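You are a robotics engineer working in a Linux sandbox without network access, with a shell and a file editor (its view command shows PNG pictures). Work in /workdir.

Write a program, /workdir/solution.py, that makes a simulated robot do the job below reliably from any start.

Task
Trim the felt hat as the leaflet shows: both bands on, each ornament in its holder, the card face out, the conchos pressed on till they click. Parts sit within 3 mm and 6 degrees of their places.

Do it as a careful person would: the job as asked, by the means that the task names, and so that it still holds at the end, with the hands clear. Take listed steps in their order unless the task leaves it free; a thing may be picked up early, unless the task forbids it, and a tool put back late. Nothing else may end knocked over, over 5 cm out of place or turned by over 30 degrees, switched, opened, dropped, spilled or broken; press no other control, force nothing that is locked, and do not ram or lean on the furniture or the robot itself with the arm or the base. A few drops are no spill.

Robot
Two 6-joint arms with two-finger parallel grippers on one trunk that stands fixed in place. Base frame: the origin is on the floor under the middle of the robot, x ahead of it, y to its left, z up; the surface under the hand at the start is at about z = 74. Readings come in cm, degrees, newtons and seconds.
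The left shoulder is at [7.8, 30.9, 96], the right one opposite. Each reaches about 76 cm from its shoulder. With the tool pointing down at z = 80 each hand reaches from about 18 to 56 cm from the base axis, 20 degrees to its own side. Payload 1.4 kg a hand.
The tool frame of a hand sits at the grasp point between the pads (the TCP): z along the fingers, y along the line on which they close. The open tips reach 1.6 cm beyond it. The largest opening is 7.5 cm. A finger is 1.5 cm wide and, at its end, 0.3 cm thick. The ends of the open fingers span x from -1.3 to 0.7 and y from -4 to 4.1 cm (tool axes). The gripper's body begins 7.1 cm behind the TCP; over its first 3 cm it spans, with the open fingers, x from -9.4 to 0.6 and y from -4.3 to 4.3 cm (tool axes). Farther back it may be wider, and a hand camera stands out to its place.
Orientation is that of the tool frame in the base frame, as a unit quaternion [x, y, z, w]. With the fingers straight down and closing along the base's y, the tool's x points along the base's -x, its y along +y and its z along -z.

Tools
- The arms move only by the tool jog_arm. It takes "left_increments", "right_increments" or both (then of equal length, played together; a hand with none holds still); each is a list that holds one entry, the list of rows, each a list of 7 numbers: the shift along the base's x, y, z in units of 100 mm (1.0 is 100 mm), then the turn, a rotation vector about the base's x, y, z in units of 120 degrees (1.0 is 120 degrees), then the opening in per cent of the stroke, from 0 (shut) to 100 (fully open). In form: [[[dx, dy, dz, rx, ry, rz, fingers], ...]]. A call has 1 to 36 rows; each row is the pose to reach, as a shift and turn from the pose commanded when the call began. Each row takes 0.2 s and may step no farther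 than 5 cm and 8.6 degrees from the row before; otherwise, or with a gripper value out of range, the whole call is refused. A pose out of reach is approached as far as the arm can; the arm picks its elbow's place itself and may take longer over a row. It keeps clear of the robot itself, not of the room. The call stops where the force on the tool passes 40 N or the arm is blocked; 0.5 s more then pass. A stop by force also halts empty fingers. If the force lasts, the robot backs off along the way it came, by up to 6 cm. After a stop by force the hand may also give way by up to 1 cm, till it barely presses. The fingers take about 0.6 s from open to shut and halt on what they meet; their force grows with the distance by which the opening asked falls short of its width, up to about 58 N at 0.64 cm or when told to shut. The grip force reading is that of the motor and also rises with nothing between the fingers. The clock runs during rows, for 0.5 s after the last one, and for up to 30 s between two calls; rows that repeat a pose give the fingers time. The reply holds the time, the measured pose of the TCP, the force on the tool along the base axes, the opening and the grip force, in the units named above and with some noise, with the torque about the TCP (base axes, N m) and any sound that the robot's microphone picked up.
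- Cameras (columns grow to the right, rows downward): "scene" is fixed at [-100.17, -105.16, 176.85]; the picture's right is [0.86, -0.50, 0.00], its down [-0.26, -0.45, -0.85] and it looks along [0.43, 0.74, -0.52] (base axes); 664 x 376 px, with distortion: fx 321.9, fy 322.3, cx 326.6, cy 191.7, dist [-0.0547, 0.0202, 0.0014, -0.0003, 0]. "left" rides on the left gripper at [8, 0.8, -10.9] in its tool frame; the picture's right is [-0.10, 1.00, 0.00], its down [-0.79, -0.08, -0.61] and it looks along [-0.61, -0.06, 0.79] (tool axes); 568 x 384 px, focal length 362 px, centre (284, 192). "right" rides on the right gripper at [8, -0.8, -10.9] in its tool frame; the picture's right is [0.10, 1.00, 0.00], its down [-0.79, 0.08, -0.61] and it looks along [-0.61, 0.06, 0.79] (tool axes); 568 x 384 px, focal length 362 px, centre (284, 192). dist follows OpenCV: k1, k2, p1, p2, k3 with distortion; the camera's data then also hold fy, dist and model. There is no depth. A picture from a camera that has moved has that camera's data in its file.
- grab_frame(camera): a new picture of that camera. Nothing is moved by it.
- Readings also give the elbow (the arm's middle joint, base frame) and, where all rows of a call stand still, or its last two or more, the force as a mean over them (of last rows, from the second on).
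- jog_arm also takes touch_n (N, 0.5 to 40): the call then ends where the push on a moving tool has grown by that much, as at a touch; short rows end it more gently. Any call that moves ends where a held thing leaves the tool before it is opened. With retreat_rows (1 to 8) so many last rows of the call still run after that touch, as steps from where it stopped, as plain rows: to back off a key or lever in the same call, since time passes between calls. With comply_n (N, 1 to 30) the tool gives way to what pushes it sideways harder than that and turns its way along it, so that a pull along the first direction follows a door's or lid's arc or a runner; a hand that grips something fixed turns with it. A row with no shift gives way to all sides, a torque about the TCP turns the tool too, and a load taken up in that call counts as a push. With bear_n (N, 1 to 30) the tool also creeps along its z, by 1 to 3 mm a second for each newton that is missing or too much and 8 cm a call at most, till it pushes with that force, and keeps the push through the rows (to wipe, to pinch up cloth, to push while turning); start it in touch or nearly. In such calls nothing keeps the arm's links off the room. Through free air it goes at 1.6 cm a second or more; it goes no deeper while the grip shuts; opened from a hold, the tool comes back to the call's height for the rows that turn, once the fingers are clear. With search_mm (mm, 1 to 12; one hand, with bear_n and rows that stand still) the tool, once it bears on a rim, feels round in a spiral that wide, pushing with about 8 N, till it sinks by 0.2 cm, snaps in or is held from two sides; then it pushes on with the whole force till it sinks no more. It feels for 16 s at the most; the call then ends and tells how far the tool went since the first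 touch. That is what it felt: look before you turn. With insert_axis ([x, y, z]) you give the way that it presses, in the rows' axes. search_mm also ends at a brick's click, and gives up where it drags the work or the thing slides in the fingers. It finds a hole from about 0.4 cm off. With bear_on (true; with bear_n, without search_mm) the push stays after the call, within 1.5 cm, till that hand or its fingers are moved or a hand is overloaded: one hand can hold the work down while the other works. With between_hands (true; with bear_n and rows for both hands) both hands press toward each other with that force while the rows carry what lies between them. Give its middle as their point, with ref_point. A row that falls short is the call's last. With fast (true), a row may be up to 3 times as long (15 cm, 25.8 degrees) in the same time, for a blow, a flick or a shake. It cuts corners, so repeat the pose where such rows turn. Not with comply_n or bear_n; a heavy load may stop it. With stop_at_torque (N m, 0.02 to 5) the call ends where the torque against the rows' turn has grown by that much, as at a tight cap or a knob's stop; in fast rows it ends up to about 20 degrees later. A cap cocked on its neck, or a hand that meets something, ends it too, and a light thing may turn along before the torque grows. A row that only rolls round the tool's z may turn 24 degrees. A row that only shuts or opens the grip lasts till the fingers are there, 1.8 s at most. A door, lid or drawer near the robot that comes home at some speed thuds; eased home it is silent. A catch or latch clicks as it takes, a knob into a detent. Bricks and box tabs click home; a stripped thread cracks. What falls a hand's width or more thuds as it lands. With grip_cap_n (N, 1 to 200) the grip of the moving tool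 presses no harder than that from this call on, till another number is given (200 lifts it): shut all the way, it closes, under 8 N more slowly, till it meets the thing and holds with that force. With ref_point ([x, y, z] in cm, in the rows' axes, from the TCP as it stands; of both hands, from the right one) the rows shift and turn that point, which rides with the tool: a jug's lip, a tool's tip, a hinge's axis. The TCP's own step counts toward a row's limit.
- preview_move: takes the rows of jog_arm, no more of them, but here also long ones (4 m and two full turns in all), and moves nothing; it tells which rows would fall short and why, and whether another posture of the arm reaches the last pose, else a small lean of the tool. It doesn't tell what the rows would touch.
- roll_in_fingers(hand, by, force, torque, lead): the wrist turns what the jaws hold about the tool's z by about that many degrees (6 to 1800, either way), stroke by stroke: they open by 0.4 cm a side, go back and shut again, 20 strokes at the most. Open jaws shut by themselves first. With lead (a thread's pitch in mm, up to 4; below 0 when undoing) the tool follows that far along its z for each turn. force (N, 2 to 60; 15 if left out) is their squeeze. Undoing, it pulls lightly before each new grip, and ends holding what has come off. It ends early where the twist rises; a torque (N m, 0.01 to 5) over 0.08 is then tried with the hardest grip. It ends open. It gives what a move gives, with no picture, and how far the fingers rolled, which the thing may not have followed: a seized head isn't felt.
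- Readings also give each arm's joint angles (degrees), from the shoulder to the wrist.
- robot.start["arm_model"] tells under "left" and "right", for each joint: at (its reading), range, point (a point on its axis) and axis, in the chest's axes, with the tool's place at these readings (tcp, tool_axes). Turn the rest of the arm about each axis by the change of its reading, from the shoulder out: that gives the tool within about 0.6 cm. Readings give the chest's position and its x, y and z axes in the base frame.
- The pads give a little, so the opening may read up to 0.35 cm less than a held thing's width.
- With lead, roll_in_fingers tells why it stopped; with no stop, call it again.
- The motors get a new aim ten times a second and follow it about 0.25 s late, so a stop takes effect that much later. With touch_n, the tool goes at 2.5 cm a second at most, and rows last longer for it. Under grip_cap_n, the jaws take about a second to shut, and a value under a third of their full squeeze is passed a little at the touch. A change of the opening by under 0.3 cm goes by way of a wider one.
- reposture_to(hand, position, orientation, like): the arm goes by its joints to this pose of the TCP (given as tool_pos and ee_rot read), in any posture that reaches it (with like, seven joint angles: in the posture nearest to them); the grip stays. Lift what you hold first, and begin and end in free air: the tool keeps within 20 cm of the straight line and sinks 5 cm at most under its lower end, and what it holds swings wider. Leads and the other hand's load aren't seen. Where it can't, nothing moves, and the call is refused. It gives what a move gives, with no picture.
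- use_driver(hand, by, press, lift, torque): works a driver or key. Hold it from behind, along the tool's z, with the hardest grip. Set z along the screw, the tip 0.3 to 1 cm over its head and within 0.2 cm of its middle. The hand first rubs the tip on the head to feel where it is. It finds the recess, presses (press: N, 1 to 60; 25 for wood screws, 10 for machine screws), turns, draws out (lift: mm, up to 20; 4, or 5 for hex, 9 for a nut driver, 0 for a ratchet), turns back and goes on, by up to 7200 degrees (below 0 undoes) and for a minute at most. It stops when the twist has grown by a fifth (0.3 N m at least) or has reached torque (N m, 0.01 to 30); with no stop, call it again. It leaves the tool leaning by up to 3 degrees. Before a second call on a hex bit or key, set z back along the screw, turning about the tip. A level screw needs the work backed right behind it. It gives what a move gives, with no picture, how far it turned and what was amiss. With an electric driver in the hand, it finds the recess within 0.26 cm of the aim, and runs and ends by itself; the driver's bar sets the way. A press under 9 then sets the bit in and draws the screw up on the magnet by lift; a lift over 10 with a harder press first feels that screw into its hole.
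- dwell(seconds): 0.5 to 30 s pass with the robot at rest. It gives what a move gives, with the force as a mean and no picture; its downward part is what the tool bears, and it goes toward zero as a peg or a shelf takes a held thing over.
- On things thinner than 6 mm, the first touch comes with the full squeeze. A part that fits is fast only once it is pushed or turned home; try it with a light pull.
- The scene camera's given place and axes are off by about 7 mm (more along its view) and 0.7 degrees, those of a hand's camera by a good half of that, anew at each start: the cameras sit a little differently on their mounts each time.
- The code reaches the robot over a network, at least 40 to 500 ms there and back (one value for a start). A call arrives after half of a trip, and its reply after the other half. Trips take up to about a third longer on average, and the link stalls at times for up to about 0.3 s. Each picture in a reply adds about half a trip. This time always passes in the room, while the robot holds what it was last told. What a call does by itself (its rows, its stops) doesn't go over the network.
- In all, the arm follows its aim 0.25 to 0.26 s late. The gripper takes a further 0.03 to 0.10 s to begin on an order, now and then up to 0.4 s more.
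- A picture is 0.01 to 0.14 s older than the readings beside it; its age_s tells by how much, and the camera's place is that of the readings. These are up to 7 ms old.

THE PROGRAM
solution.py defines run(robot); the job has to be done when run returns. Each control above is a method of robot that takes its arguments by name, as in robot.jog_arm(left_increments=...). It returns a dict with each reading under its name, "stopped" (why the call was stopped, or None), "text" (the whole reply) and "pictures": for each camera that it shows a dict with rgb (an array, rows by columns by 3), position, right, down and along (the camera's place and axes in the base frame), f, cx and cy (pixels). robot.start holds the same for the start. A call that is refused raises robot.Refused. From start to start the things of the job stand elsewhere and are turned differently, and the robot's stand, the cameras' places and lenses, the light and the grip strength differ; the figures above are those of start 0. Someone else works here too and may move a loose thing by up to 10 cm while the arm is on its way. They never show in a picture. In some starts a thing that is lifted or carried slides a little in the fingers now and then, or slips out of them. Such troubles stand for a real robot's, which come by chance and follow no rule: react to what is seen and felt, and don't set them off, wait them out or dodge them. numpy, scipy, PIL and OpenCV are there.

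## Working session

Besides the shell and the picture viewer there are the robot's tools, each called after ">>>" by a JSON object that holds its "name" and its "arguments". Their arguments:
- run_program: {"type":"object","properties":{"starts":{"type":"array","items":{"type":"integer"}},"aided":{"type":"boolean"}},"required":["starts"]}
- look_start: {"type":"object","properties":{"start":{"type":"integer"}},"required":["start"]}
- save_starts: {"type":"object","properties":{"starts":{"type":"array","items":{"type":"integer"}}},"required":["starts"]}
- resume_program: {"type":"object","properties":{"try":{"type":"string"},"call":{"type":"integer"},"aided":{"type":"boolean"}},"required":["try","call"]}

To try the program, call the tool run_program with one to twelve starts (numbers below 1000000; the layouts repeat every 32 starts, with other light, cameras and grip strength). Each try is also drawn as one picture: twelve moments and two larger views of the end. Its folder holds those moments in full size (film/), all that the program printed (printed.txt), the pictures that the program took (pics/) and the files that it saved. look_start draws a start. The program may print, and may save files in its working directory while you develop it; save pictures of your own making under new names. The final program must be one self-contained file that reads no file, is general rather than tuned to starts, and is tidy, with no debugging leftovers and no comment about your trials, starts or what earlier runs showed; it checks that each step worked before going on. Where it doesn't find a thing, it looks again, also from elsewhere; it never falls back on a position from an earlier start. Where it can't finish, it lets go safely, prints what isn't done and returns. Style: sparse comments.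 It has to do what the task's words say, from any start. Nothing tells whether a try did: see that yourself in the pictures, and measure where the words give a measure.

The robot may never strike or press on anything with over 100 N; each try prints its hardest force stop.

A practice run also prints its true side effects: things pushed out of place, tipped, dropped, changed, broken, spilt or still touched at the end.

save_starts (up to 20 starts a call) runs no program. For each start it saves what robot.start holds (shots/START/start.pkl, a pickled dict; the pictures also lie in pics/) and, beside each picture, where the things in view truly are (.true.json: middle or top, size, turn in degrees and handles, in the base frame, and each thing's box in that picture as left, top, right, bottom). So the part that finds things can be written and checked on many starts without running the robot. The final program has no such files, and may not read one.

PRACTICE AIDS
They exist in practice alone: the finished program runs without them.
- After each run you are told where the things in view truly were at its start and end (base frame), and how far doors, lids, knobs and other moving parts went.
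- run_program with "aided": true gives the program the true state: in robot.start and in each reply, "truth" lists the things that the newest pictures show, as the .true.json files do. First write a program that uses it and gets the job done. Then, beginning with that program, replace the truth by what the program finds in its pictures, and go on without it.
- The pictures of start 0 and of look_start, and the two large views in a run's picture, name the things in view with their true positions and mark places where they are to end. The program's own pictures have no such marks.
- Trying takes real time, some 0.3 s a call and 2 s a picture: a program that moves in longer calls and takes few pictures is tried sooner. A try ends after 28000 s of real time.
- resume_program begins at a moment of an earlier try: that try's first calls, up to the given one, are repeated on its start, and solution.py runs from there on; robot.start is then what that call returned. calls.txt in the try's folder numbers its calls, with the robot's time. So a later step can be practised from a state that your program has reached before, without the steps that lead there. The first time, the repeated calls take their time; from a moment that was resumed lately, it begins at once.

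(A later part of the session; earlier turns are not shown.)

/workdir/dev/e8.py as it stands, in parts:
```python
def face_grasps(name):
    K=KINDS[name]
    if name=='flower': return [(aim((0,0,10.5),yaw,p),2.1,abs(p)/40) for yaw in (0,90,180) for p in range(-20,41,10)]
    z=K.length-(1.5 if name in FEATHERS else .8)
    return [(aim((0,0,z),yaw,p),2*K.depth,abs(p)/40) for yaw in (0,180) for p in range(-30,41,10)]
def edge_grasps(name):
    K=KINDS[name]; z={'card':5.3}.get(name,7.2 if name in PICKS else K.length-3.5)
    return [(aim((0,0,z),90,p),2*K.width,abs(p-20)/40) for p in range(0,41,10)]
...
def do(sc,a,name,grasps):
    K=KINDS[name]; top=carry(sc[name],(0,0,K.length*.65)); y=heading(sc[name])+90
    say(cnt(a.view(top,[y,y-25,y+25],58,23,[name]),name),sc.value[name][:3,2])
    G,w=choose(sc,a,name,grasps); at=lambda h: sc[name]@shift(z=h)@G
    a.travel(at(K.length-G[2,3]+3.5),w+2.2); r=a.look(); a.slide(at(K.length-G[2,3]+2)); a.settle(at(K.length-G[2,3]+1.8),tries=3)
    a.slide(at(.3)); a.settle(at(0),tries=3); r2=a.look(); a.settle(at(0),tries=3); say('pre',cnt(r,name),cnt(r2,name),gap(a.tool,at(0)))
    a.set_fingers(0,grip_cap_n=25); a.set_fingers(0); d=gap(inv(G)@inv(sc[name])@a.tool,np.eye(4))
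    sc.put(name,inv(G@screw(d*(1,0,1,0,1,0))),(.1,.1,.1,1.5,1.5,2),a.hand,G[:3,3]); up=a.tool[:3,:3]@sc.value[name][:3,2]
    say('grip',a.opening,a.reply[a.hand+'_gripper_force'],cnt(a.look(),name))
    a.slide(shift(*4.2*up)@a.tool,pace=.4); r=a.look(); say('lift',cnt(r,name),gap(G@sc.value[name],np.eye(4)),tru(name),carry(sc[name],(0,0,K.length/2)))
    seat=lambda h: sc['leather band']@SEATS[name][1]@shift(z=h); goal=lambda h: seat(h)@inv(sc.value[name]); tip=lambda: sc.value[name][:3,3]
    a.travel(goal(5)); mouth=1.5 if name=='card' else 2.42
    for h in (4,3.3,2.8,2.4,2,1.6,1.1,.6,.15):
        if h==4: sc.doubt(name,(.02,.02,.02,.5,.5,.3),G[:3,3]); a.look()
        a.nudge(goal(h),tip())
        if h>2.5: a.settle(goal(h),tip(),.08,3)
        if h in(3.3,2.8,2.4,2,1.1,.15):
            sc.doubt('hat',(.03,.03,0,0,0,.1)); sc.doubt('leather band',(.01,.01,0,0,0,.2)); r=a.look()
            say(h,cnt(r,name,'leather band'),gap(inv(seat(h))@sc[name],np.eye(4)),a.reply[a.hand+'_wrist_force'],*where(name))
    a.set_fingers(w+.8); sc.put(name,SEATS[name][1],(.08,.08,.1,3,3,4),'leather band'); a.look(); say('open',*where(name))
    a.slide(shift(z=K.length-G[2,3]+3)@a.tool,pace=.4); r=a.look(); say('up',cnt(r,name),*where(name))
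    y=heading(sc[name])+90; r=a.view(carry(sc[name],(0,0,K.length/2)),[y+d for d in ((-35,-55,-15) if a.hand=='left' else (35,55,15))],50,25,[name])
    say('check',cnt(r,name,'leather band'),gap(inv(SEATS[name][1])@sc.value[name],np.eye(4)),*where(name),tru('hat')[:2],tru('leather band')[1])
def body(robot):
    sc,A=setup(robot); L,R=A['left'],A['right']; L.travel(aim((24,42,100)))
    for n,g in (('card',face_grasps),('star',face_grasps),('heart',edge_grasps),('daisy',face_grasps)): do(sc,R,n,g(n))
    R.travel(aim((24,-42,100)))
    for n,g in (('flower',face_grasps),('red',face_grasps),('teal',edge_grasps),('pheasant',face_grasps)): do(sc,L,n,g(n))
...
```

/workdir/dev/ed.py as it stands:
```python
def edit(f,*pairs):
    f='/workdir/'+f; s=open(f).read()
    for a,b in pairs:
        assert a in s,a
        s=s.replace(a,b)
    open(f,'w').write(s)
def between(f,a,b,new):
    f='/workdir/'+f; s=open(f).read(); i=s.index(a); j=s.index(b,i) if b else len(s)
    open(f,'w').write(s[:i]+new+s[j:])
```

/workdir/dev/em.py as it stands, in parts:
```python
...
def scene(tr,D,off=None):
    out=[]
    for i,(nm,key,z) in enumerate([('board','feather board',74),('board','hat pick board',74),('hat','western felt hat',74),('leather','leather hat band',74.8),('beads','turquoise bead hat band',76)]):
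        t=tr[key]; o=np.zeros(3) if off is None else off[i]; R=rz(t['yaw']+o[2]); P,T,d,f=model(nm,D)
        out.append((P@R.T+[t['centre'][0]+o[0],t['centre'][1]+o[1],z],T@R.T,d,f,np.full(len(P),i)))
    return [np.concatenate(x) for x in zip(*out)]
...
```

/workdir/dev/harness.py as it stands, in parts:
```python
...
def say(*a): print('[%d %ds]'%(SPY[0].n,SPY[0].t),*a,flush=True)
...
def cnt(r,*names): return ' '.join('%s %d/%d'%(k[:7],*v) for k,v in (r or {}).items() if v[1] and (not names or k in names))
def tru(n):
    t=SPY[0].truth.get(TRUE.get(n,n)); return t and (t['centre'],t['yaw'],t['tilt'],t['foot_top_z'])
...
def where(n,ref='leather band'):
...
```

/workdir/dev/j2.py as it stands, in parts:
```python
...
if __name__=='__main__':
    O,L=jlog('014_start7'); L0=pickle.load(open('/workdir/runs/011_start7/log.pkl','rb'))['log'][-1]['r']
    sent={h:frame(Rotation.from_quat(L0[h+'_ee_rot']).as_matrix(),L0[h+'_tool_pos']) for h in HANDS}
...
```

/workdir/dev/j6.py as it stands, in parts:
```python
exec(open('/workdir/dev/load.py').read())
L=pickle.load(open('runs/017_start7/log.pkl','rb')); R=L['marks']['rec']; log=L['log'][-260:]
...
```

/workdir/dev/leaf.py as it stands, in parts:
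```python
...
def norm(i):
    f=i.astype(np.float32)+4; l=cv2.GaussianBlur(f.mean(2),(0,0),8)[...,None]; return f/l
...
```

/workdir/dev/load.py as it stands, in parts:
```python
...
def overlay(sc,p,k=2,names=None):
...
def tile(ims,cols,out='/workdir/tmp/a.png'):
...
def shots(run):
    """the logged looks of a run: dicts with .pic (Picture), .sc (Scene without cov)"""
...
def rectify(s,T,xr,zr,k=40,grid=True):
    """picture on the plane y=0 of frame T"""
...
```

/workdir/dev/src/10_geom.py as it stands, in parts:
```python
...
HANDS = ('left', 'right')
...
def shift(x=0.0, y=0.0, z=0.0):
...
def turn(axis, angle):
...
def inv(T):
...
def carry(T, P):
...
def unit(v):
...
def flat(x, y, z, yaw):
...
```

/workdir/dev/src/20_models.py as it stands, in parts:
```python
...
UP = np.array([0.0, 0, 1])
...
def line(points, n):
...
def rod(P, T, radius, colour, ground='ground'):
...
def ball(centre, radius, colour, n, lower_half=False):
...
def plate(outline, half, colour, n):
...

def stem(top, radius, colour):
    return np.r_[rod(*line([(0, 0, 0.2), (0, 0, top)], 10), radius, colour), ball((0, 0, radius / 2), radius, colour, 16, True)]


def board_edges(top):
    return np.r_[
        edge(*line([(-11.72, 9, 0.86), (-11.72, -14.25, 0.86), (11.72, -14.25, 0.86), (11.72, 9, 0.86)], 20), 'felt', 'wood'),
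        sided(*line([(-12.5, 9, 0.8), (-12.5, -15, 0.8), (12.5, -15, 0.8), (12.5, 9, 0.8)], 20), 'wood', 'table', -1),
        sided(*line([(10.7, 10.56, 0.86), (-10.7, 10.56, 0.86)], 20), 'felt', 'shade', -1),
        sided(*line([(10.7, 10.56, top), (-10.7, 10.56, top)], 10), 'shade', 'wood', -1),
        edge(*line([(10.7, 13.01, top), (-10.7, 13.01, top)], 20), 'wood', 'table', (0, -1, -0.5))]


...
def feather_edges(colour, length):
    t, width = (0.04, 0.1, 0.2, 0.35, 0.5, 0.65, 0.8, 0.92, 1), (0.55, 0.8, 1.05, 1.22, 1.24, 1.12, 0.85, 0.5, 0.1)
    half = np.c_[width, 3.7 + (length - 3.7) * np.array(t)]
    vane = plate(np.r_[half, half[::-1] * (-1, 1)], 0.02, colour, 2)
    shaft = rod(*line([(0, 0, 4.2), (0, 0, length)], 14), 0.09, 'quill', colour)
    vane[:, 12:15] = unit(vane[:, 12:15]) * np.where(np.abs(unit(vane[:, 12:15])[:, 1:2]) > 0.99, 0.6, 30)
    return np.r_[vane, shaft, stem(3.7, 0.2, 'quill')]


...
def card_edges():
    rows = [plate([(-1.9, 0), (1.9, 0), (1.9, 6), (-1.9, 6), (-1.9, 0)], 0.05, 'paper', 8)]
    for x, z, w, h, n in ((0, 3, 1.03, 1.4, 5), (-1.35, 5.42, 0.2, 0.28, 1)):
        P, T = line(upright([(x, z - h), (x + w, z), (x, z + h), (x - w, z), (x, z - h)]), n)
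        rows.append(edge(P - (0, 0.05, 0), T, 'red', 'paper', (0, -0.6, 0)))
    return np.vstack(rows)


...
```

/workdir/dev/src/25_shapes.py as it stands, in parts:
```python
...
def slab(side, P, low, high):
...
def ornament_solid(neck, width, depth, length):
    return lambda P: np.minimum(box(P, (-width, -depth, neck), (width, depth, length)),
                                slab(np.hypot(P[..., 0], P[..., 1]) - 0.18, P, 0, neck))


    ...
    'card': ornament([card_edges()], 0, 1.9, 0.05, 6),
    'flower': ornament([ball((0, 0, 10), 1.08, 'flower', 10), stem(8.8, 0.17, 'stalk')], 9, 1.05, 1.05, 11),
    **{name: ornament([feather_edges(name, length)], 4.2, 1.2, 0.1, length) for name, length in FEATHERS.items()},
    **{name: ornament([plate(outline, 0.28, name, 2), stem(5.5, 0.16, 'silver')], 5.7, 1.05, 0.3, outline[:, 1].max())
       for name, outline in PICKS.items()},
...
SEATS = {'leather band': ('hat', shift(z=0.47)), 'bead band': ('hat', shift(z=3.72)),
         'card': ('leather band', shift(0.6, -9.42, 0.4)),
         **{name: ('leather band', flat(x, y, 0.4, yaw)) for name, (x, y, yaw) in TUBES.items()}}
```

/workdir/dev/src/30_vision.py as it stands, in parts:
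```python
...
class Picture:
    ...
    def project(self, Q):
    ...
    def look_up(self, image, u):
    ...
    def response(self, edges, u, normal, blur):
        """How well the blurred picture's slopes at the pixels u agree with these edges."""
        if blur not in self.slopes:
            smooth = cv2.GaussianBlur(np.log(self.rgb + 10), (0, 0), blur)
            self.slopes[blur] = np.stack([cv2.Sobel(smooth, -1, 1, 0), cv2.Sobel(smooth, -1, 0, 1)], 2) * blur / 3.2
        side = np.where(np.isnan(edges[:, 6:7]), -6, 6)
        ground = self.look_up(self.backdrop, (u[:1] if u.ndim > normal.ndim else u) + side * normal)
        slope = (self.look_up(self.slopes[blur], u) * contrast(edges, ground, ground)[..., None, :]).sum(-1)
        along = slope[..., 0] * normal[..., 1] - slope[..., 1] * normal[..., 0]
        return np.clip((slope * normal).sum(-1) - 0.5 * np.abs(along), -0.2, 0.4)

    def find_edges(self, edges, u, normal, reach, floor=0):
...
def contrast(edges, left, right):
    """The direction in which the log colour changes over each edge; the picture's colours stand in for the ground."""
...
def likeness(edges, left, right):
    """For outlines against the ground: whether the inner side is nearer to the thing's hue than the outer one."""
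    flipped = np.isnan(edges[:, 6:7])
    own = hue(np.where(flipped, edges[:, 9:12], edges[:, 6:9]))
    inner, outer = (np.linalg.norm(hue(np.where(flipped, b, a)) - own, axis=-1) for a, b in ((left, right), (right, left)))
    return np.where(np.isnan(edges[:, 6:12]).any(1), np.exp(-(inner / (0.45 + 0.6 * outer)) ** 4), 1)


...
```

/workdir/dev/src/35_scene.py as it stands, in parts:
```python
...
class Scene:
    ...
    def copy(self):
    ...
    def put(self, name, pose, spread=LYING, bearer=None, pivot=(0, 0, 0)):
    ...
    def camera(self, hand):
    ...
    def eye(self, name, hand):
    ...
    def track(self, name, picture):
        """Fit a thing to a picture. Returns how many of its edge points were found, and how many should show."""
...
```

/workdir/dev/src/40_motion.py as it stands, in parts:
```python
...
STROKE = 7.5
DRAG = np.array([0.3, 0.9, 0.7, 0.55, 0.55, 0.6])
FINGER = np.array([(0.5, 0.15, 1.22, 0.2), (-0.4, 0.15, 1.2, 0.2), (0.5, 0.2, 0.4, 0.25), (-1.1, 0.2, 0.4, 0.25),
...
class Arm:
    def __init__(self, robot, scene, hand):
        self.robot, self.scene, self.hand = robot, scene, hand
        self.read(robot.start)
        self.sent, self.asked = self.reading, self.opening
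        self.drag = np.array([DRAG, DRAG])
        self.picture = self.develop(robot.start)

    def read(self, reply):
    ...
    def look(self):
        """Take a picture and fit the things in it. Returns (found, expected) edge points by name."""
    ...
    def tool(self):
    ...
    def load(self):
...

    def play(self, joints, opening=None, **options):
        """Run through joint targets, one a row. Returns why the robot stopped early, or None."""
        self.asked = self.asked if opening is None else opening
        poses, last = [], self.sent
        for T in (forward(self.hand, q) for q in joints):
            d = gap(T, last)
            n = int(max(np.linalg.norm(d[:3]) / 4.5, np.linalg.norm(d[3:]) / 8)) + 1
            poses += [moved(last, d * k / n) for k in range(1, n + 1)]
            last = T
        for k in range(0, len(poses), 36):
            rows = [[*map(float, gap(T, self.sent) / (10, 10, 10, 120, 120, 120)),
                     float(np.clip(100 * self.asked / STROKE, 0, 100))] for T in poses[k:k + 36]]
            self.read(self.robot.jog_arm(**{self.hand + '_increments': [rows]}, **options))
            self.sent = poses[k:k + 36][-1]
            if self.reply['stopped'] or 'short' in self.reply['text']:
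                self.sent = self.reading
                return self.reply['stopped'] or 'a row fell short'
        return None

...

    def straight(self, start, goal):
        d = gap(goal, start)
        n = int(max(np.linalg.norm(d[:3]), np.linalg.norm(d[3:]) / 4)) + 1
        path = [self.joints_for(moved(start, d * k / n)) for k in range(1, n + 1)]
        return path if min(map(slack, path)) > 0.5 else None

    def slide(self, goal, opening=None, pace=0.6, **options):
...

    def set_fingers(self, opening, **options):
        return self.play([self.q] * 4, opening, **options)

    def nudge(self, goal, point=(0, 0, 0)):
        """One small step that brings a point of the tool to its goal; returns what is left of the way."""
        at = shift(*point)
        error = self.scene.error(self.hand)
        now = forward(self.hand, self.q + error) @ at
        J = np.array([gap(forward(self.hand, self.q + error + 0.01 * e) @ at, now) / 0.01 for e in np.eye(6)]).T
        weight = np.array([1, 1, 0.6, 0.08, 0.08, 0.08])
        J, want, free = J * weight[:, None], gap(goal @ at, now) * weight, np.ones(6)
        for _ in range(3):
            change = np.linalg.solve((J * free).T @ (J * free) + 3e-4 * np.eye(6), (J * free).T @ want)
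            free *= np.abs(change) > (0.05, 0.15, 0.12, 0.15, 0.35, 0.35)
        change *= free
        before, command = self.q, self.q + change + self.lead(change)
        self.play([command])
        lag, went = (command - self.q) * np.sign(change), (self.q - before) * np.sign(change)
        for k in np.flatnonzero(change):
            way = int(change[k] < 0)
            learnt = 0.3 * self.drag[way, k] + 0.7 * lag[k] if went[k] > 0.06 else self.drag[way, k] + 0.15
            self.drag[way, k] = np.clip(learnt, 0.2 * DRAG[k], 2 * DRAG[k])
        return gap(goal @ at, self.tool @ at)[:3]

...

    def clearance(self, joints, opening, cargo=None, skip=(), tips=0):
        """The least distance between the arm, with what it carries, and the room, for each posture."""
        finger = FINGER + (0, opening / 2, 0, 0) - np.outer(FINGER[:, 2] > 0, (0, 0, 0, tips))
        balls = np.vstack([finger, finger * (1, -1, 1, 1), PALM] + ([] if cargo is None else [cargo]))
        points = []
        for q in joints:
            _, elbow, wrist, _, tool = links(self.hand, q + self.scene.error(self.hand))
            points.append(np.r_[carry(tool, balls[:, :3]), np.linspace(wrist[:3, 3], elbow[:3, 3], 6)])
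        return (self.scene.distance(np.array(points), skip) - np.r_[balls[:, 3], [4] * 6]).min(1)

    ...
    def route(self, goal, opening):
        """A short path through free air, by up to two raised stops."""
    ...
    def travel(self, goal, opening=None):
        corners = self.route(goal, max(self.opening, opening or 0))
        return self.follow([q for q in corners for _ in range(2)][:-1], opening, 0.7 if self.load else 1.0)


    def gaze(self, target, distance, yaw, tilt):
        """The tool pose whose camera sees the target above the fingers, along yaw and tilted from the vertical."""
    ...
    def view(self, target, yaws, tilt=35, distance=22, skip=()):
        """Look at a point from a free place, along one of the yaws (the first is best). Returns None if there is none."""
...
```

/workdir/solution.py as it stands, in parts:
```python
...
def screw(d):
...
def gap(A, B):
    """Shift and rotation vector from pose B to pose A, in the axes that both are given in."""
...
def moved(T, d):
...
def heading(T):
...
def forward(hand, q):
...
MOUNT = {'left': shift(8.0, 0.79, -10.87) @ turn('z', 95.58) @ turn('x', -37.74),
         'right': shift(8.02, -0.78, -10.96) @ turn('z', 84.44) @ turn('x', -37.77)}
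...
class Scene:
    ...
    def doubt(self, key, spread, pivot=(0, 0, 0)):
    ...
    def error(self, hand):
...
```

View /workdir/tmp/a.png

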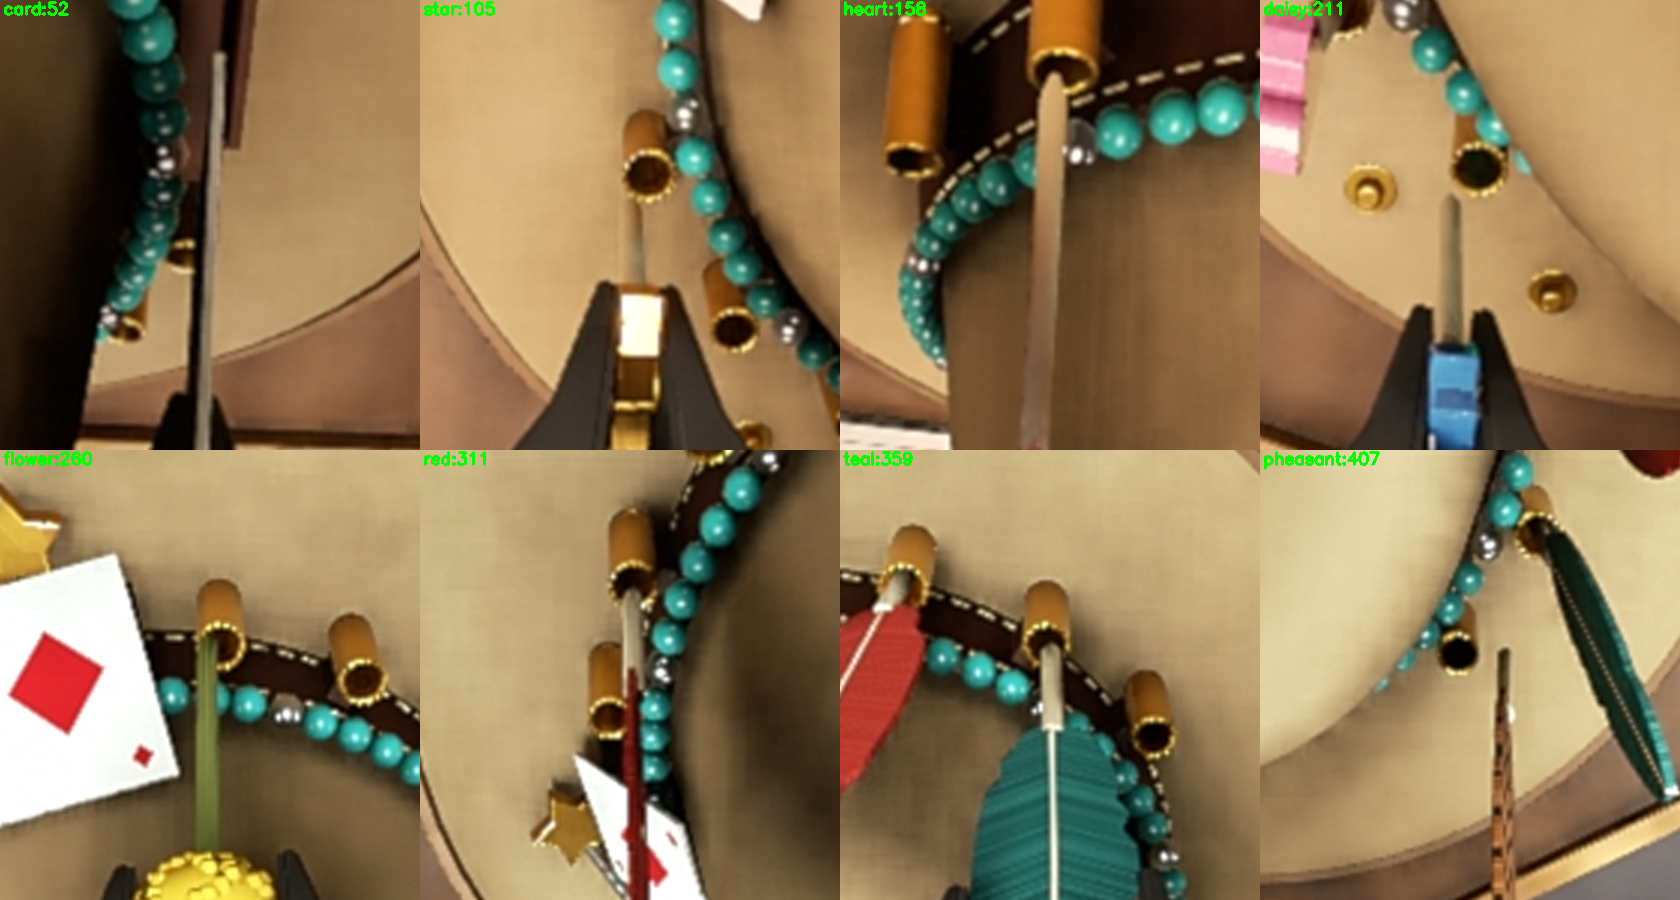

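```bash
cd /workdir && cat > dev/v3.py <<'EOF'
exec(open('/workdir/dev/load.py').read())
S,L=shots('014_start7'); print([(s['n'],[k for k,v in s['sc'].bearer.items() if v in HANDS]) for s in S if any(v in HANDS for v in s['sc'].bearer.values())])
S={s['n']:s for s in S}; out=[]
for name,n in [a.split(':') for a in sys.argv[1:]]:
    s=S[int(n)]; T=s['sc'][name]; c=carry(inv(T),s['sc'].camera(s['hand'])[:3,3])
    I=rectify(s,T@turn('z',np.degrees(np.arctan2(c[1],c[0]))+90),(-1.2,1.2),(-1.2,6),60); cv2.putText(I,name+n,(20,14),0,.5,(0,255,0),2); out.append(I)
tile(out,11)
EOF
python dev/v3.py heart:142 heart:153 heart:158 star:88 star:100 daisy:195 daisy:206 flower:247 flower:260 teal:346 teal:359 red:295 red:311 pheasant:391 pheasant:407
```

```text
[(35, ['card']), (37, ['card']), (39, ['card']), (47, ['card']), (52, ['card']), (54, ['card']), (56, ['card']), (59, ['card']), (62, ['card']), (86, ['star']), (88, ['star']), (91, ['star']), (100, ['star']), (105, ['star']), (107, ['star']), (109, ['star']), (112, ['star']), (115, ['star']), (140, ['heart']), (142, ['heart']), (144, ['heart']), (153, ['heart']), (158, ['heart']), (160, ['heart']), (162, ['heart']), (165, ['heart']), (168, ['heart']), (193, ['daisy']), (195, ['daisy']), (197, ['daisy']), (206, ['daisy']), (211, ['daisy']), (213, ['daisy']), (215, ['daisy']), (218, ['daisy']), (221, ['daisy']), (245, ['flower']), (247, ['flower']), (249, ['flower']), (257, ['flower']), (260, ['flower']), (262, ['flower']), (264, ['flower']), (267, ['flower']), (270, ['flower']), (293, ['red']), (295, ['red']), (297, ['red']), (306, ['red']), (311, ['red']), (313, ['red']), (315, ['red']), (318, ['red']), (321, ['red']), (344, ['teal']), (346, ['teal']), (348, ['teal']), (357, ['teal']), (359, ['teal']), (361, ['teal']), (363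, ['teal']), (366, ['teal']), (369, ['teal']), (389, ['pheasant']), (391, ['pheasant']), (393, ['pheasant']), (402, ['pheasant']), (407, ['pheasant']), (409, ['pheasant']), (411, ['pheasant']), (414, ['pheasant']), (417, ['pheasant'])]
```

View /workdir/tmp/a.png

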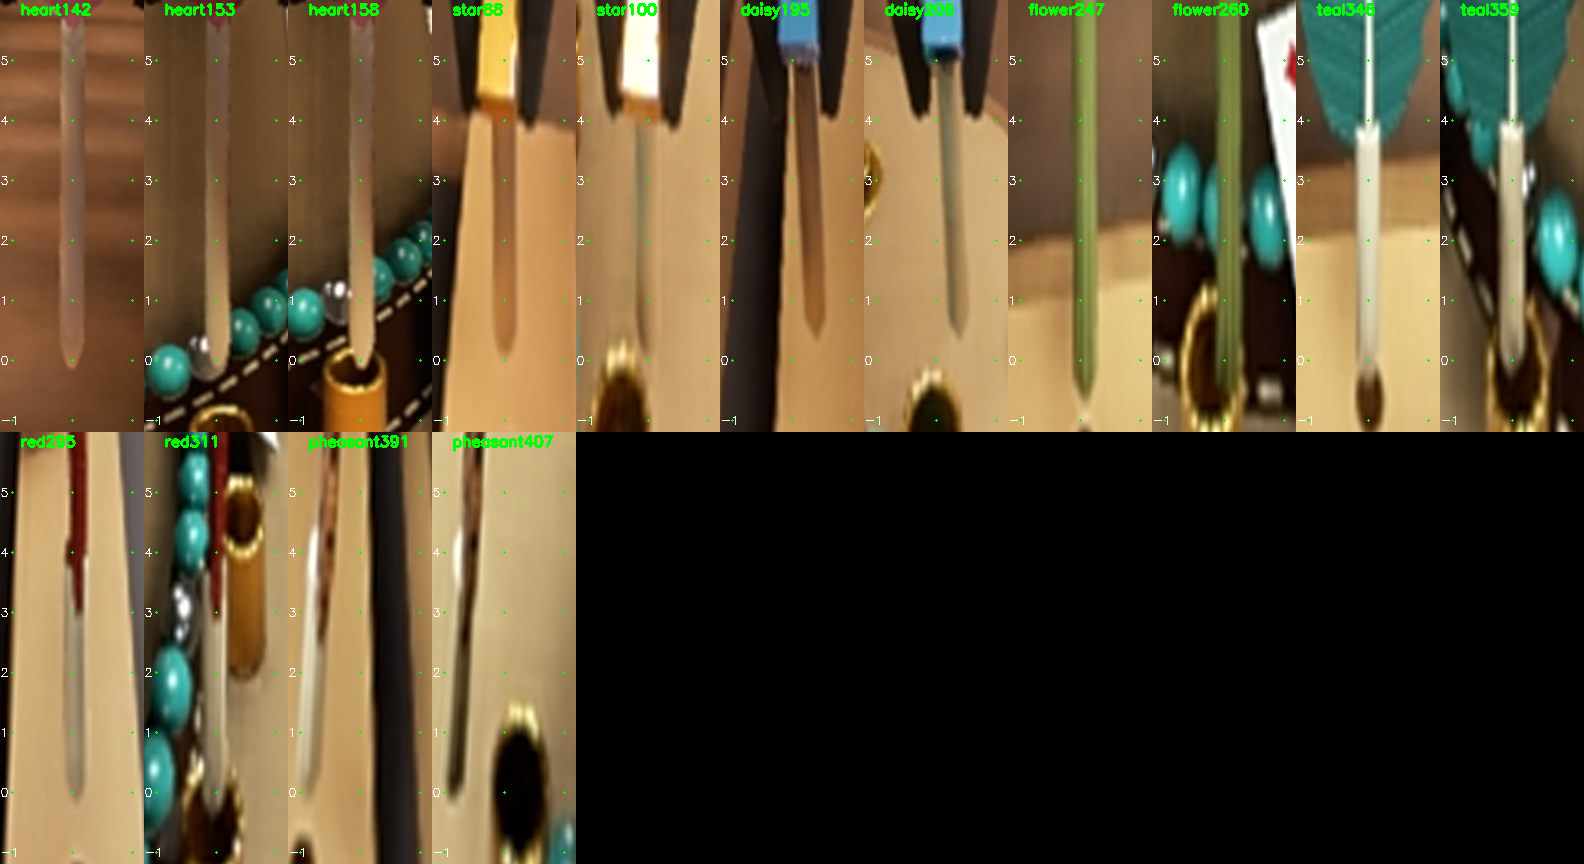

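```bash
cd /workdir && export OMP_NUM_THREADS=1 && python - <<'EOF'
exec(open('dev/ed.py').read())
between('dev/src/20_models.py','def stem(','def board_edges','''def stem(top):
    """Stems mirror their ground or lie in shade, so their edges may have any contrast."""
    return np.r_[rod(*line([(0, 0, 0.5), (0, 0, top)], 10), 0.19, 'ground'), rod((0, 0, 0.25), UP, 0.15, 'ground'),
                 ball((0, 0, 0.1), 0.1, 'ground', 16, True)]


''')
edit('dev/src/20_models.py',("stem(3.7, 0.2, 'quill')","stem(3.7)"),
 ("    vane = plate(np.r_[half, half[::-1] * (-1, 1)], 0.02, colour, 2)","    vane = plate(np.r_[half, half[::-1] * (-1, 1)], 0.06, colour, 2)"),
 ("    vane[:, 12:15] = unit(vane[:, 12:15]) * np.where(np.abs(unit(vane[:, 12:15])[:, 1:2]) > 0.99, 0.6, 30)\n    return np.r_[vane, shaft,","    shafts = [np.c_[shaft[:, :12], np.tile((0, 0.6 * side, 0), (len(shaft), 1)), shaft[:, 15:]] for side in (1, -1)]\n    return np.r_[vane, *shafts,"),
 ("0.05, 'paper', 8)]","0.05, 'ground', 8)]"))
edit('dev/src/25_shapes.py',("stem(8.8, 0.17, 'stalk')","stem(8.8)"),("stem(5.5, 0.16, 'silver')","stem(5.5)"),
 ("shift(0.6, -9.42, 0.4)","shift(0.6, -9.45, 0.25)"),("flat(x, y, 0.4, yaw)","flat(x, y, 0.25, yaw)"))
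edit('dev/src/30_vision.py',('''        slope = (self.look_up(self.slopes[blur], u) * contrast(edges, ground, ground)[..., None, :]).sum(-1)
        along = slope[..., 0] * normal[..., 1] - slope[..., 1] * normal[..., 0]
        return np.clip((slope * normal).sum(-1) - 0.5 * np.abs(along), -0.2, 0.4)
''','''        slopes = self.look_up(self.slopes[blur], u)
        across = slopes[..., 0, :] * normal[..., :1] + slopes[..., 1, :] * normal[..., 1:]
        along = slopes[..., 0, :] * normal[..., 1:] - slopes[..., 1, :] * normal[..., :1]
        any_contrast = np.isnan(edges[:, 6:12]).all(1)
        expected = np.where(any_contrast[:, None], unit(across), contrast(edges, ground, ground))
        value = (across * expected).sum(-1) - 0.5 * np.abs((along * expected).sum(-1))
        return np.where(any_contrast, 0.3 * np.tanh(value / 0.15), np.clip(value, -0.2, 0.4))
'''),("    return np.where(np.isnan(edges[:, 6:12]).any(1), np.exp","    return np.where(np.isnan(edges[:, 6]) != np.isnan(edges[:, 9]), np.exp"))
EOF
cat > dev/t7.py <<'EOF'
exec(open('/workdir/dev/load.py').read())
S,L=shots(sys.argv[1]); out=[]; rng=np.random.default_rng(int(sys.argv[2]) if len(sys.argv)>2 else 0)
for name in ('card','star','heart','daisy','flower','red','teal','pheasant'):
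    ss=[s for s in S if s['sc'].bearer.get(name) in HANDS]
    if not ss: continue
    G=inv(ss[0]['sc'].value[name]); res=[]
    for s in ss[1:6]:
        sc=s['sc'].copy(); sc.cov=sc.cov.astype(float); sc.put(name,inv(G),(.2,.1,.25,2.5,2.5,2.5),s['hand'],G[:3,3]); r=sc.track(name,s['pic'])
        u=s['pic'].project(carry(inv(sc.eye(name,s['hand'])),np.zeros(3))); res.append('%d/%d %s'%(*r,u.round(1)))
        I=overlay(sc,s['pic'],3,[name]); I=cv2.getRectSubPix(I,(160,300),tuple(map(float,(u+(0,30))*3))); cv2.putText(I,name+str(s['n']),(3,14),0,.5,(0,255,0),2); out.append(I)
    print(name,*res,sep=' | ')
tile(out,10)
EOF
python dev/t7.py 014_start7
```

```text
card | 14/18 [287.9  73.6] | 16/19 [284.1  72.6] | 13/18 [287.4  73.3] | 12/18 [287.4  73. ] | 16/18 [287.2  72.1]
star | 12/12 [278.4 127.8] | 7/12 [279.3 130.3] | 6/12 [278.9 128.1] | 7/14 [279.1 128.3] | 7/12 [278.7 127.7]
heart | 30/37 [288.7  24.8] | 30/38 [289.1  24.7] | 25/38 [289.2  21.2] | 26/37 [288.6  24.5] | 33/38 [288.8  22.8]
daisy | 12/14 [280.  116.6] | 9/12 [280.3 116.9] | 8/14 [280.3 117.8] | 10/14 [280.6 118.2] | 11/16 [280.5 118.1]
flower | 16/27 [282.   87.5] | 25/31 [281.7  89.5] | 24/27 [282.   88.6] | 24/29 [282.2  87.9] | 23/27 [282.1  88. ]
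red | 37/38 [280.1  49.4] | 31/38 [278.6  45.2] | 27/38 [278.5  48. ] | 32/38 [278.6  48.5] | 32/38 [278.8  48.3]
teal | 47/71 [281.1  79.3] | 52/71 [281.3  79.3] | 45/73 [281.3  78. ] | 51/73 [281.2  80. ] | 52/71 [281.6  79.4]
pheasant | 18/30 [265.2  70.3] | 26/38 [282.6  71.5] | 22/37 [282.7  70.9] | 24/38 [282.8  70.6] | 27/41 [282.8  70.2]
```

View /workdir/tmp/a.png

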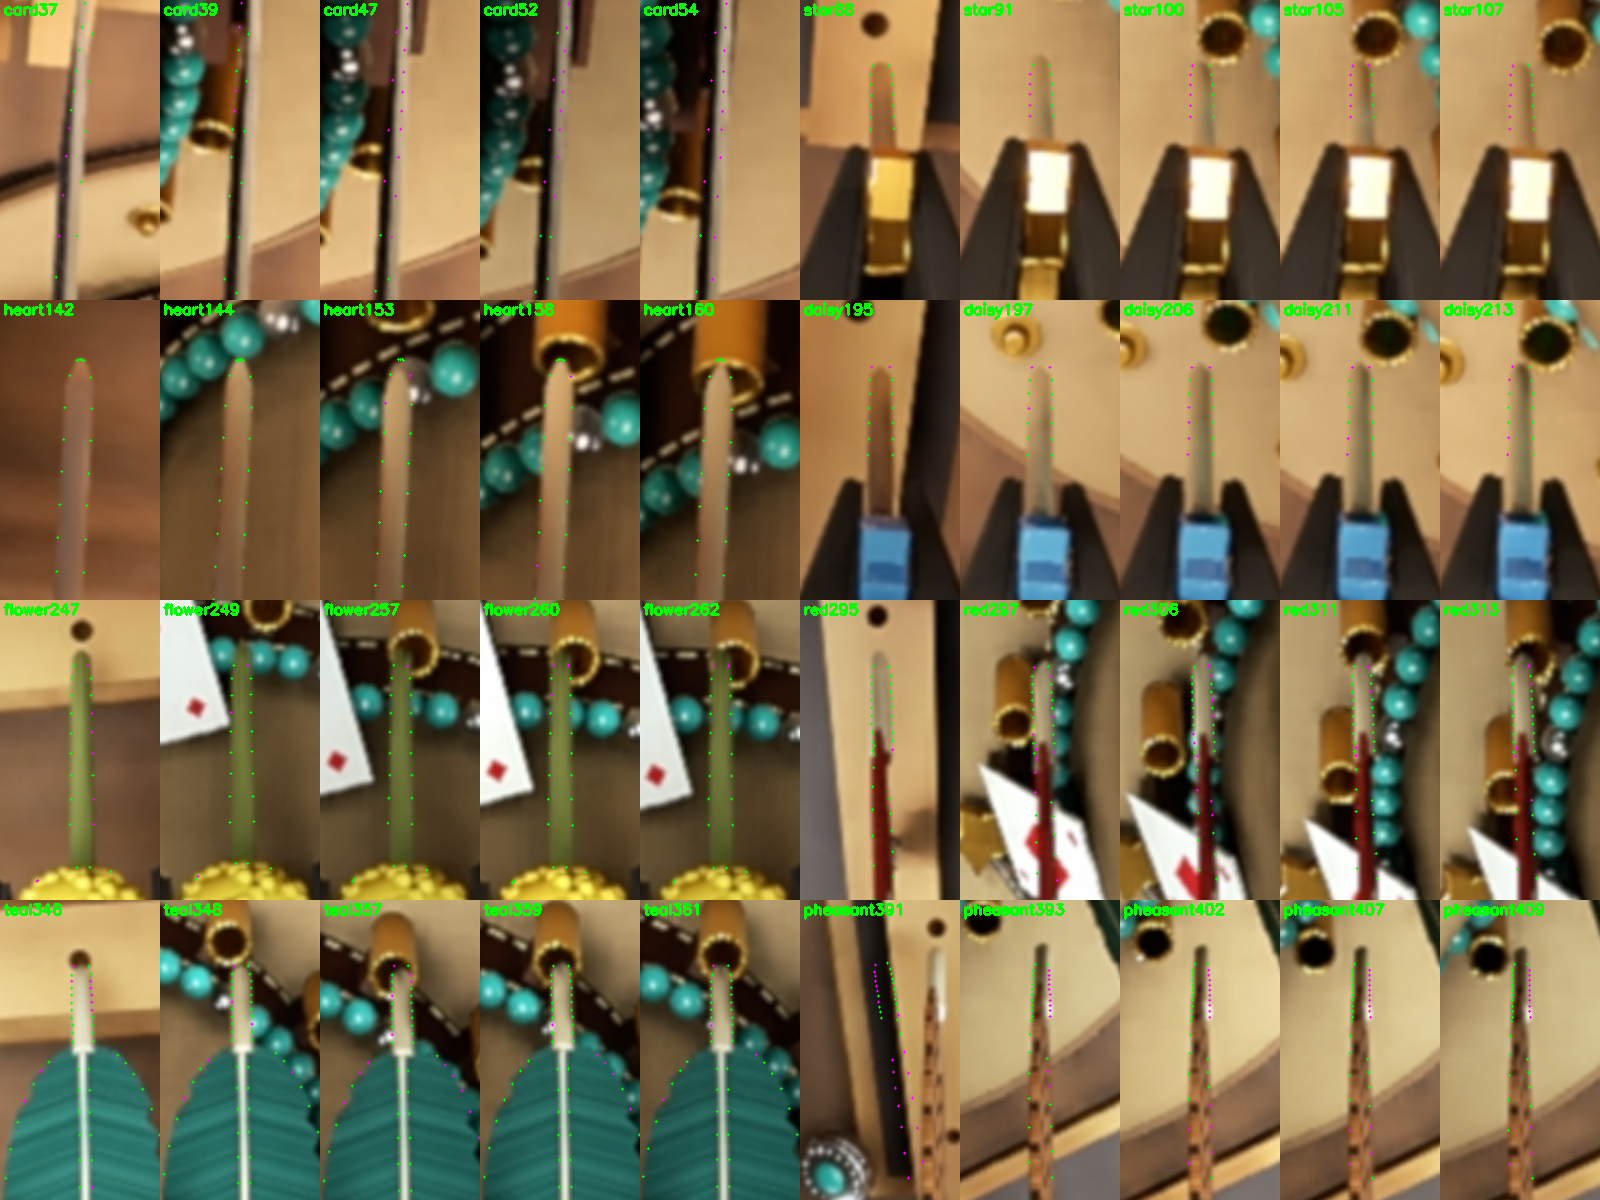

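```bash
cd /workdir && export OMP_NUM_THREADS=1 && python - <<'EOF'
exec(open('dev/ed.py').read())
edit('dev/src/25_shapes.py',("slab(np.hypot(P[..., 0], P[..., 1]) - 0.18, P, 0, neck))","slab(np.hypot(P[..., 0], P[..., 1]) - 0.08, P, 0, neck))"))
f='dev/src/40_motion.py'
edit(f,("DRAG = np.array([0.3, 0.9, 0.7, 0.55, 0.55, 0.6])","DRAG = np.array([0.33, 0.88, 0.78, 0.6, 0.53, 0.57])\nJITTER = np.array([0.13, 0.18, 0.18, 0.14, 0.12, 0.15])"),
 ("        self.drag = np.array([DRAG, DRAG])\n","        self.bias, self.trim = np.zeros(6), 0.8\n"))
between(f,'    def play(','    def straight(','''    def play(self, poses, opening=None, **options):
        """Command these poses, one a row. Returns why the robot stopped early, or None."""
        self.asked = self.asked if opening is None else opening
        steps = []
        for last, T in zip([self.sent, *poses], poses):
            d = gap(T, last)
            n = int(max(np.linalg.norm(d[:3]) / 4.5, np.linalg.norm(d[3:]) / 8)) + 1
            steps += [moved(last, d * k / n) for k in range(1, n)] + [T]
        for k in range(0, len(steps), 36):
            rows = [[*map(float, np.round(gap(T, self.sent) / (10, 10, 10, 120, 120, 120), 7)),
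                     float(np.clip(100 * self.asked / STROKE, 0, 100))] for T in steps[k:k + 36]]
            self.read(self.robot.jog_arm(**{self.hand + '_increments': [rows]}, **options))
            self.sent = steps[k:k + 36][-1]
            if self.reply['stopped'] or 'short' in self.reply['text']:
                self.sent, self.trim = self.reading, 0.9
                return self.reply['stopped'] or 'a row fell short'
        return None

    def follow(self, path, opening=None, pace=1.0, free=True, **options):
        """Run along a joint path. Each joint's command leads by its friction and by a bias that is learnt in free air."""
        poses, last = [], self.q
        for q in path:
            speed = max(np.linalg.norm(gap(forward(self.hand, q), forward(self.hand, last))[:3]) / 2.2, np.abs(q - last).max() / 6)
            n = int(speed / pace) + 1
            lead = self.bias + DRAG * np.clip((q - last) / 0.05, -1, 1)
            poses += [forward(self.hand, last + (q - last) * k / n + lead) for k in range(1, n + 1)]
            last = q
        stop = self.play(poses + poses[-1:] * min(2, len(poses) - 1), opening, **options)
        if free and not stop:
            self.bias = np.clip(self.bias + self.trim * np.clip(last - self.q, -1, 1), -2.5, 2.5)
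            self.trim = max(0.25, 0.7 * self.trim)
        return stop

''')
between(f,'    def set_fingers(','    def clearance(','''    def set_fingers(self, opening, **options):
        return self.play([self.sent] * 4, opening, **options)

    def nudge(self, goal, point=(0, 0, 0), free=True):
        """One small step that brings a point of the tool to its goal, by as few joints as will do: each adds jitter."""
        at, q = shift(*point), self.q + self.scene.error(self.hand)
        now, weight = forward(self.hand, q) @ at, np.array([1, 1, 0.6, 0.06, 0.06, 0.06])
        J = np.array([gap(forward(self.hand, q + 0.01 * e) @ at, now) * weight / 0.01 for e in np.eye(6)]).T
        want, options = gap(goal @ at, now) * weight, []
        for used in itertools.product((0, 1), repeat=6):
            part = J * used
            change = np.linalg.solve(part.T @ part + 3e-4 * np.eye(6), part.T @ want)
            options.append((np.sum((J @ change - want) ** 2) + 0.7 * np.sum((part * JITTER) ** 2), change))
        return self.follow([self.q + min(options, key=lambda option: option[0])[1]], free=free)

    def settle(self, goal, point=(0, 0, 0), tolerance=0.1, tries=4):
        for _ in range(tries):
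            left = gap(goal @ shift(*point), self.tool @ shift(*point))
            if np.linalg.norm(left * (1, 1, 0.5, 0.04, 0.04, 0.04)) < tolerance:
                break
            self.nudge(goal, point)

''')
edit(f,("        corners = self.route(goal, max(self.opening, opening or 0))\n        return self.follow([q for q in corners for _ in range(2)][:-1], opening, 0.7 if self.load else 1.0)\n\n\n",
 "        corners = self.route(goal, max(self.opening, opening or 0))\n        self.trim = max(self.trim, 0.5)\n        return self.follow([q for q in corners for _ in range(2)][:-1], opening, 0.7 if self.load else 1.0)\n\n"))
s=open('dev/e8.py').read(); i=s.index("    a.set_fingers(0,grip_cap_n=25)"); j=s.index("def body(")
s=s[:i]+'''    a.set_fingers(0,grip_cap_n=40); a.set_fingers(0); d=gap(inv(G)@inv(sc[name])@a.tool,np.eye(4)); face=abs(G[1,1])>.9 and name!='flower'
    d=gap(inv(a.tool)@sc[name]@G,np.eye(4))
    sc.put(name,screw(d*(1,0,1,0,1,0))@inv(G),(.12,.04,.1,1,2,1) if face else (.1,.12,.1,2,1.5,3),a.hand,G[:3,3]); up=a.tool[:3,:3]@sc.value[name][:3,2]
    say('grip',a.opening,a.reply[a.hand+'_gripper_force'],d)
    a.slide(shift(*4.2*up)@a.tool,pace=.4); r=a.look(); say('lift',cnt(r,name),gap(sc.value[name]@G,np.eye(4)),np.array(tru(name)[0])-carry(sc[name],(0,0,K.length/2)))
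    mouth=2.3 if name=='card' else 2.57; tip=lambda: sc.value[name][:3,3]; seat=lambda: sc['leather band']@SEATS[name][1]@shift(z=mouth)
    def goal(d):
        T=seat()@inv(sc.value[name])
        if d<=0 or name=='card': return seat()@shift(y=-.15*(name=='card')*(d>-.3),z=d)@inv(sc.value[name])
        v=unit((T@MOUNT[a.hand])[:3,3]-seat()[:3,3]); return shift(*v/v[2]*min(d,1))@shift(z=max(0,d-1))@T
    off=lambda: gap(inv(seat())@sc[name],np.eye(4))
    def see(tag):
        sc.doubt(name,(.02,.01,.02,.1,.2,.1),G[:3,3]); sc.doubt('hat',(.02,.02,0,0,0,.05)); sc.doubt('leather band',(.01,.01,0,0,0,.1)); r=a.look()
        say(tag,cnt(r,name,'leather band'),off(),a.reply[a.hand+'_wrist_force'],*where(name))
    a.travel(goal(2.5)); a.look(); inside=False
    for attempt in range(4):
        for d in (1,.4): a.settle(goal(d),tip(),.1,3); see(d)
        a.settle(goal(.35),tip(),.07,3); stuck=0
        while stuck<2 and off()[2]>.45-mouth:
            z=off()[2]; a.nudge(goal(max(min(z-.5-.3*(z<-.9),-.25),.15-mouth)),tip(),False); stuck=stuck+1 if z-off()[2]<.2 else 0
            if z>-.6 or stuck: see('down')
        if off()[2]<-1.2: inside=True; break
        a.nudge(a.tool@shift(z=-1-max(0,-off()[2])),tip())
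    say('INSIDE' if inside else 'FAILED',name,attempt,off(),a.bias)
    a.set_fingers(w+.8); sc.put(name,SEATS[name][1],(.08,.08,.1,3,3,4),'leather band')
    a.slide(shift(z=K.length-G[2,3]+3)@a.tool,pace=.4); r=a.look()
    y=heading(sc[name])+90; r=a.view(carry(sc[name],(0,0,K.length/2)),[y+d for d in ((-35,-55,-15) if a.hand=='left' else (35,55,15))],50,25,[name])
    say('check',cnt(r,name,'leather band'),gap(inv(SEATS[name][1])@sc.value[name],np.eye(4)),*where(name),tru('hat')[:2],tru('leather band')[1])
'''+s[j:].replace('edge_grasps','face_grasps')
open('dev/e8.py','w').write(s)
EOF
cat dev/src/[0-9]*.py dev/harness.py dev/e8.py > solution.py
```

```text
(no output)
```

>>> {"name": "resume_program", "arguments": {"try": "011_start7", "call": 108, "aided": true}}

```text
start 7: the program ran to its end; ended at 689 s after 445 calls; force stops 0; side effects: none; picture: runs/018_start7/film.png
truly, at the start (base frame, cm): western felt hat middle [38.0, -7.4, 79.6], turned -90.0 degrees; leather hat band middle [28.8, 22.6, 76.2], turned -90.0 degrees; turquoise bead hat band middle [28.7, -40.0, 76.0], turned -94.0 degrees; barred pheasant feather middle [44.1, 25.8, 82.6], turned -90.0 degrees; teal feather middle [44.4, 14.2, 82.0], turned -90.0 degrees; red feather middle [44.2, 31.6, 81.4], turned -90.0 degrees; dried button flower middle [44.2, 20.0, 80.3], turned -90.0 degrees; star hat pick middle [44.4, -49.6, 78.7], turned -94.0 degrees; heart hat pick middle [45.3, -38.1, 78.5], turned -94.0 degrees; daisy hat pick middle [44.8, -43.8, 78.6], turned -94.0 degrees; small playing card middle [45.4, -32.4, 77.8], turned -94.0 degrees; silver concho middle [35.9, 44.2, 74.5], turned 46.0 degrees; silver concho middle [25.9, 39.5, 74.5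], turned 126.0 degrees; hat pick board middle [33.2, -40.3, 75.5], turned -94.0 degrees; feather board middle [32.5, 23.0, 75.9], turned -90.0 degrees
truly, at the end (base frame, cm): western felt hat middle [38.7, -7.4, 79.6], turned -89.0 degrees; leather hat band middle [38.1, -7.5, 75.9], turned -93.0 degrees; turquoise bead hat band middle [38.6, -7.5, 77.7], turned -93.0 degrees; barred pheasant feather middle [36.8, 3.1, 82.6], turned -112.0 degrees; teal feather middle [33.8, 1.9, 81.9], turned -106.0 degrees; red feather middle [31.3, -1.1, 81.4], turned -101.0 degrees; dried button flower middle [29.6, -3.8, 80.3], turned -97.0 degrees; star hat pick middle [30.5, -13.0, 78.7], turned -86.0 degrees; heart hat pick middle [32.7, -16.0, 78.5], turned -80.0 degrees; daisy hat pick middle [35.9, -17.8, 78.6], turned -74.0 degrees; small playing card middle [29.0, -8.6, 77.1], turned -86.0 degrees; feather board middle [32.5, 23.0, 75.9], turned -90.0 degrees; hat pick board middle [33.2, -40.3, 75.5], turned -94.0 degrees; hat trimming leaflet middle [66.6, -11.2, 87.3], turned -86.0 degrees
81s] INSIDE red 0 [ 0.04 -0.07 -2.23 -2.04  0.2  -0.18] [-0.06  0.05  0.53 -0.69  0.38  0.42]
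[369 589s] check leather 100/147 red 54/72 [-0.04 -0.01  0.   -3.28  3.37 -0.26] [-6.14 -7.48  6.9 ] -8.0 4 74.7 ([38.7, -7.4, 79.6], -89.0) -93.0
[371 593s] teal 52/66 [0.02 0.02 1.  ]
[371 593s] teal plan [ 0.25 16.01  0.61  1.  ] [-0.98  0.   -0.17  0.17  0.   -0.98]
[381 606s] pre teal 24/37 teal 28/36 [-0.02 -0.02  0.06  0.39 -0.01  0.01]
[383 610s] grip 0.1 33.1 [-0.03  0.01  0.    0.09 -0.61 -0.23]
[385 612s] lift teal 35/39 [-0.01 -0.03 -0.   -0.16 -1.24  0.04] [-0.23  0.23 -0.05]
[390 619s] 1 leather 35/71 teal 26/39 [-0.72  0.12  0.99 -1.24  1.04  0.67] [-0.4, 1.4, 0.1] [-9.36 -5.25 10.8 ] -12.0 1 78.1
[393 622s] 0.4 leather 38/63 teal 26/39 [-0.29  0.06  0.52 -1.82  0.68 -0.22] [-1.9, 2.7, 0.4] [-8.96 -5.33 10.3 ] -13.0 1 77.6
[398 626s] down leather 37/70 teal 25/38 [-0.07 -0.14 -1.01 -1.97  0.07  0.32] [5.1, -5.1, 0.3] [-8.85 -5.52  8.7 ] -13.0 1 76.1
[400 628s] INSIDE teal 0 [-0.04 -0.14 -2.33 -1.43 -0.05 -0.24] [-0.17  0.19  0.28 -0.37  0.32  0.41]
[405 637s] check leather 89/122 teal 56/72 [ 0.03 -0.05  0.02 -2.63 -2.87 -0.15] [-9.16 -5.34  7.4 ] -13.0 4 74.7 ([38.7, -7.4, 79.6], -89.0) -93.0
[407 641s] pheasan 51/70 [ 0.02 -0.01  1.  ]
[407 641s] pheasant plan [ 0.   13.76  0.77  1.  ] [ 1. -0.  0.  0.  0. -1.]
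[415 652s] pre pheasan 0/32 pheasan 21/34 [ 0.03 -0.04 -0.1   0.31  0.15  0.3 ]
[417 656s] grip 0.11 32.9 [-0.07  0.09 -0.08 -0.03  0.31  0.29]
[419 658s] lift pheasan 0/36 [-0.07  0.   -0.08  0.    0.31  0.  ] [-0.3   0.08 -0.12]
[425 666s] 1 leather 17/33 pheasan 30/36 [ 0.41 -0.06  1.13 -0.95  0.63  0.46] [-5.1, 3.3, -1.1] [-9.98 -2.98 11.5 ] -18.0 1 78.2
[428 668s] 0.4 leather 18/32 pheasan 30/36 [ 0.14 -0.05  0.44 -1.27  1.32 -0.35] [-3.3, 3.0, -0.9] [-10.09  -2.88  10.8 ] -19.0 1 77.5
[433 672s] down leather 14/31 pheasan 28/37 [ 0.01  0.08 -0.03 -0.98  1.67  0.06] [0.9, -2.1, 1.0] [-10.1   -2.68  10.4 ] -18.0 1 77.1
[435 674s] down leather 14/31 pheasan 27/36 [-0.21  0.09 -0.42 -1.16  2.22 -0.23] [-4.2, 2.7, -0.1] [-10.19  -2.79   9.9 ] -19.0 2 76.6
[437 675s] down leather 17/30 pheasan 26/34 [-0.41  0.14 -0.77 -1.31  1.59  0.05] [2.6, -2.5, 1.5] [-10.4  -2.6   9.6] -19.0 1 76.4
[440 678s] INSIDE pheasant 0 [-0.13 -0.04 -2.24 -1.32  1.19 -0.27] [ 0.25  0.46 -0.5  -0.06 -0.3   0.04]
[445 689s] check leather 87/127 pheasan 57/72 [ 0.06 -0.03 -0.05 -3.06 -1.82 -0.29] [-10.52  -2.3    8.1 ] -19.0 4 74.8 ([38.7, -7.4, 79.6], -89.0) -93.0
```

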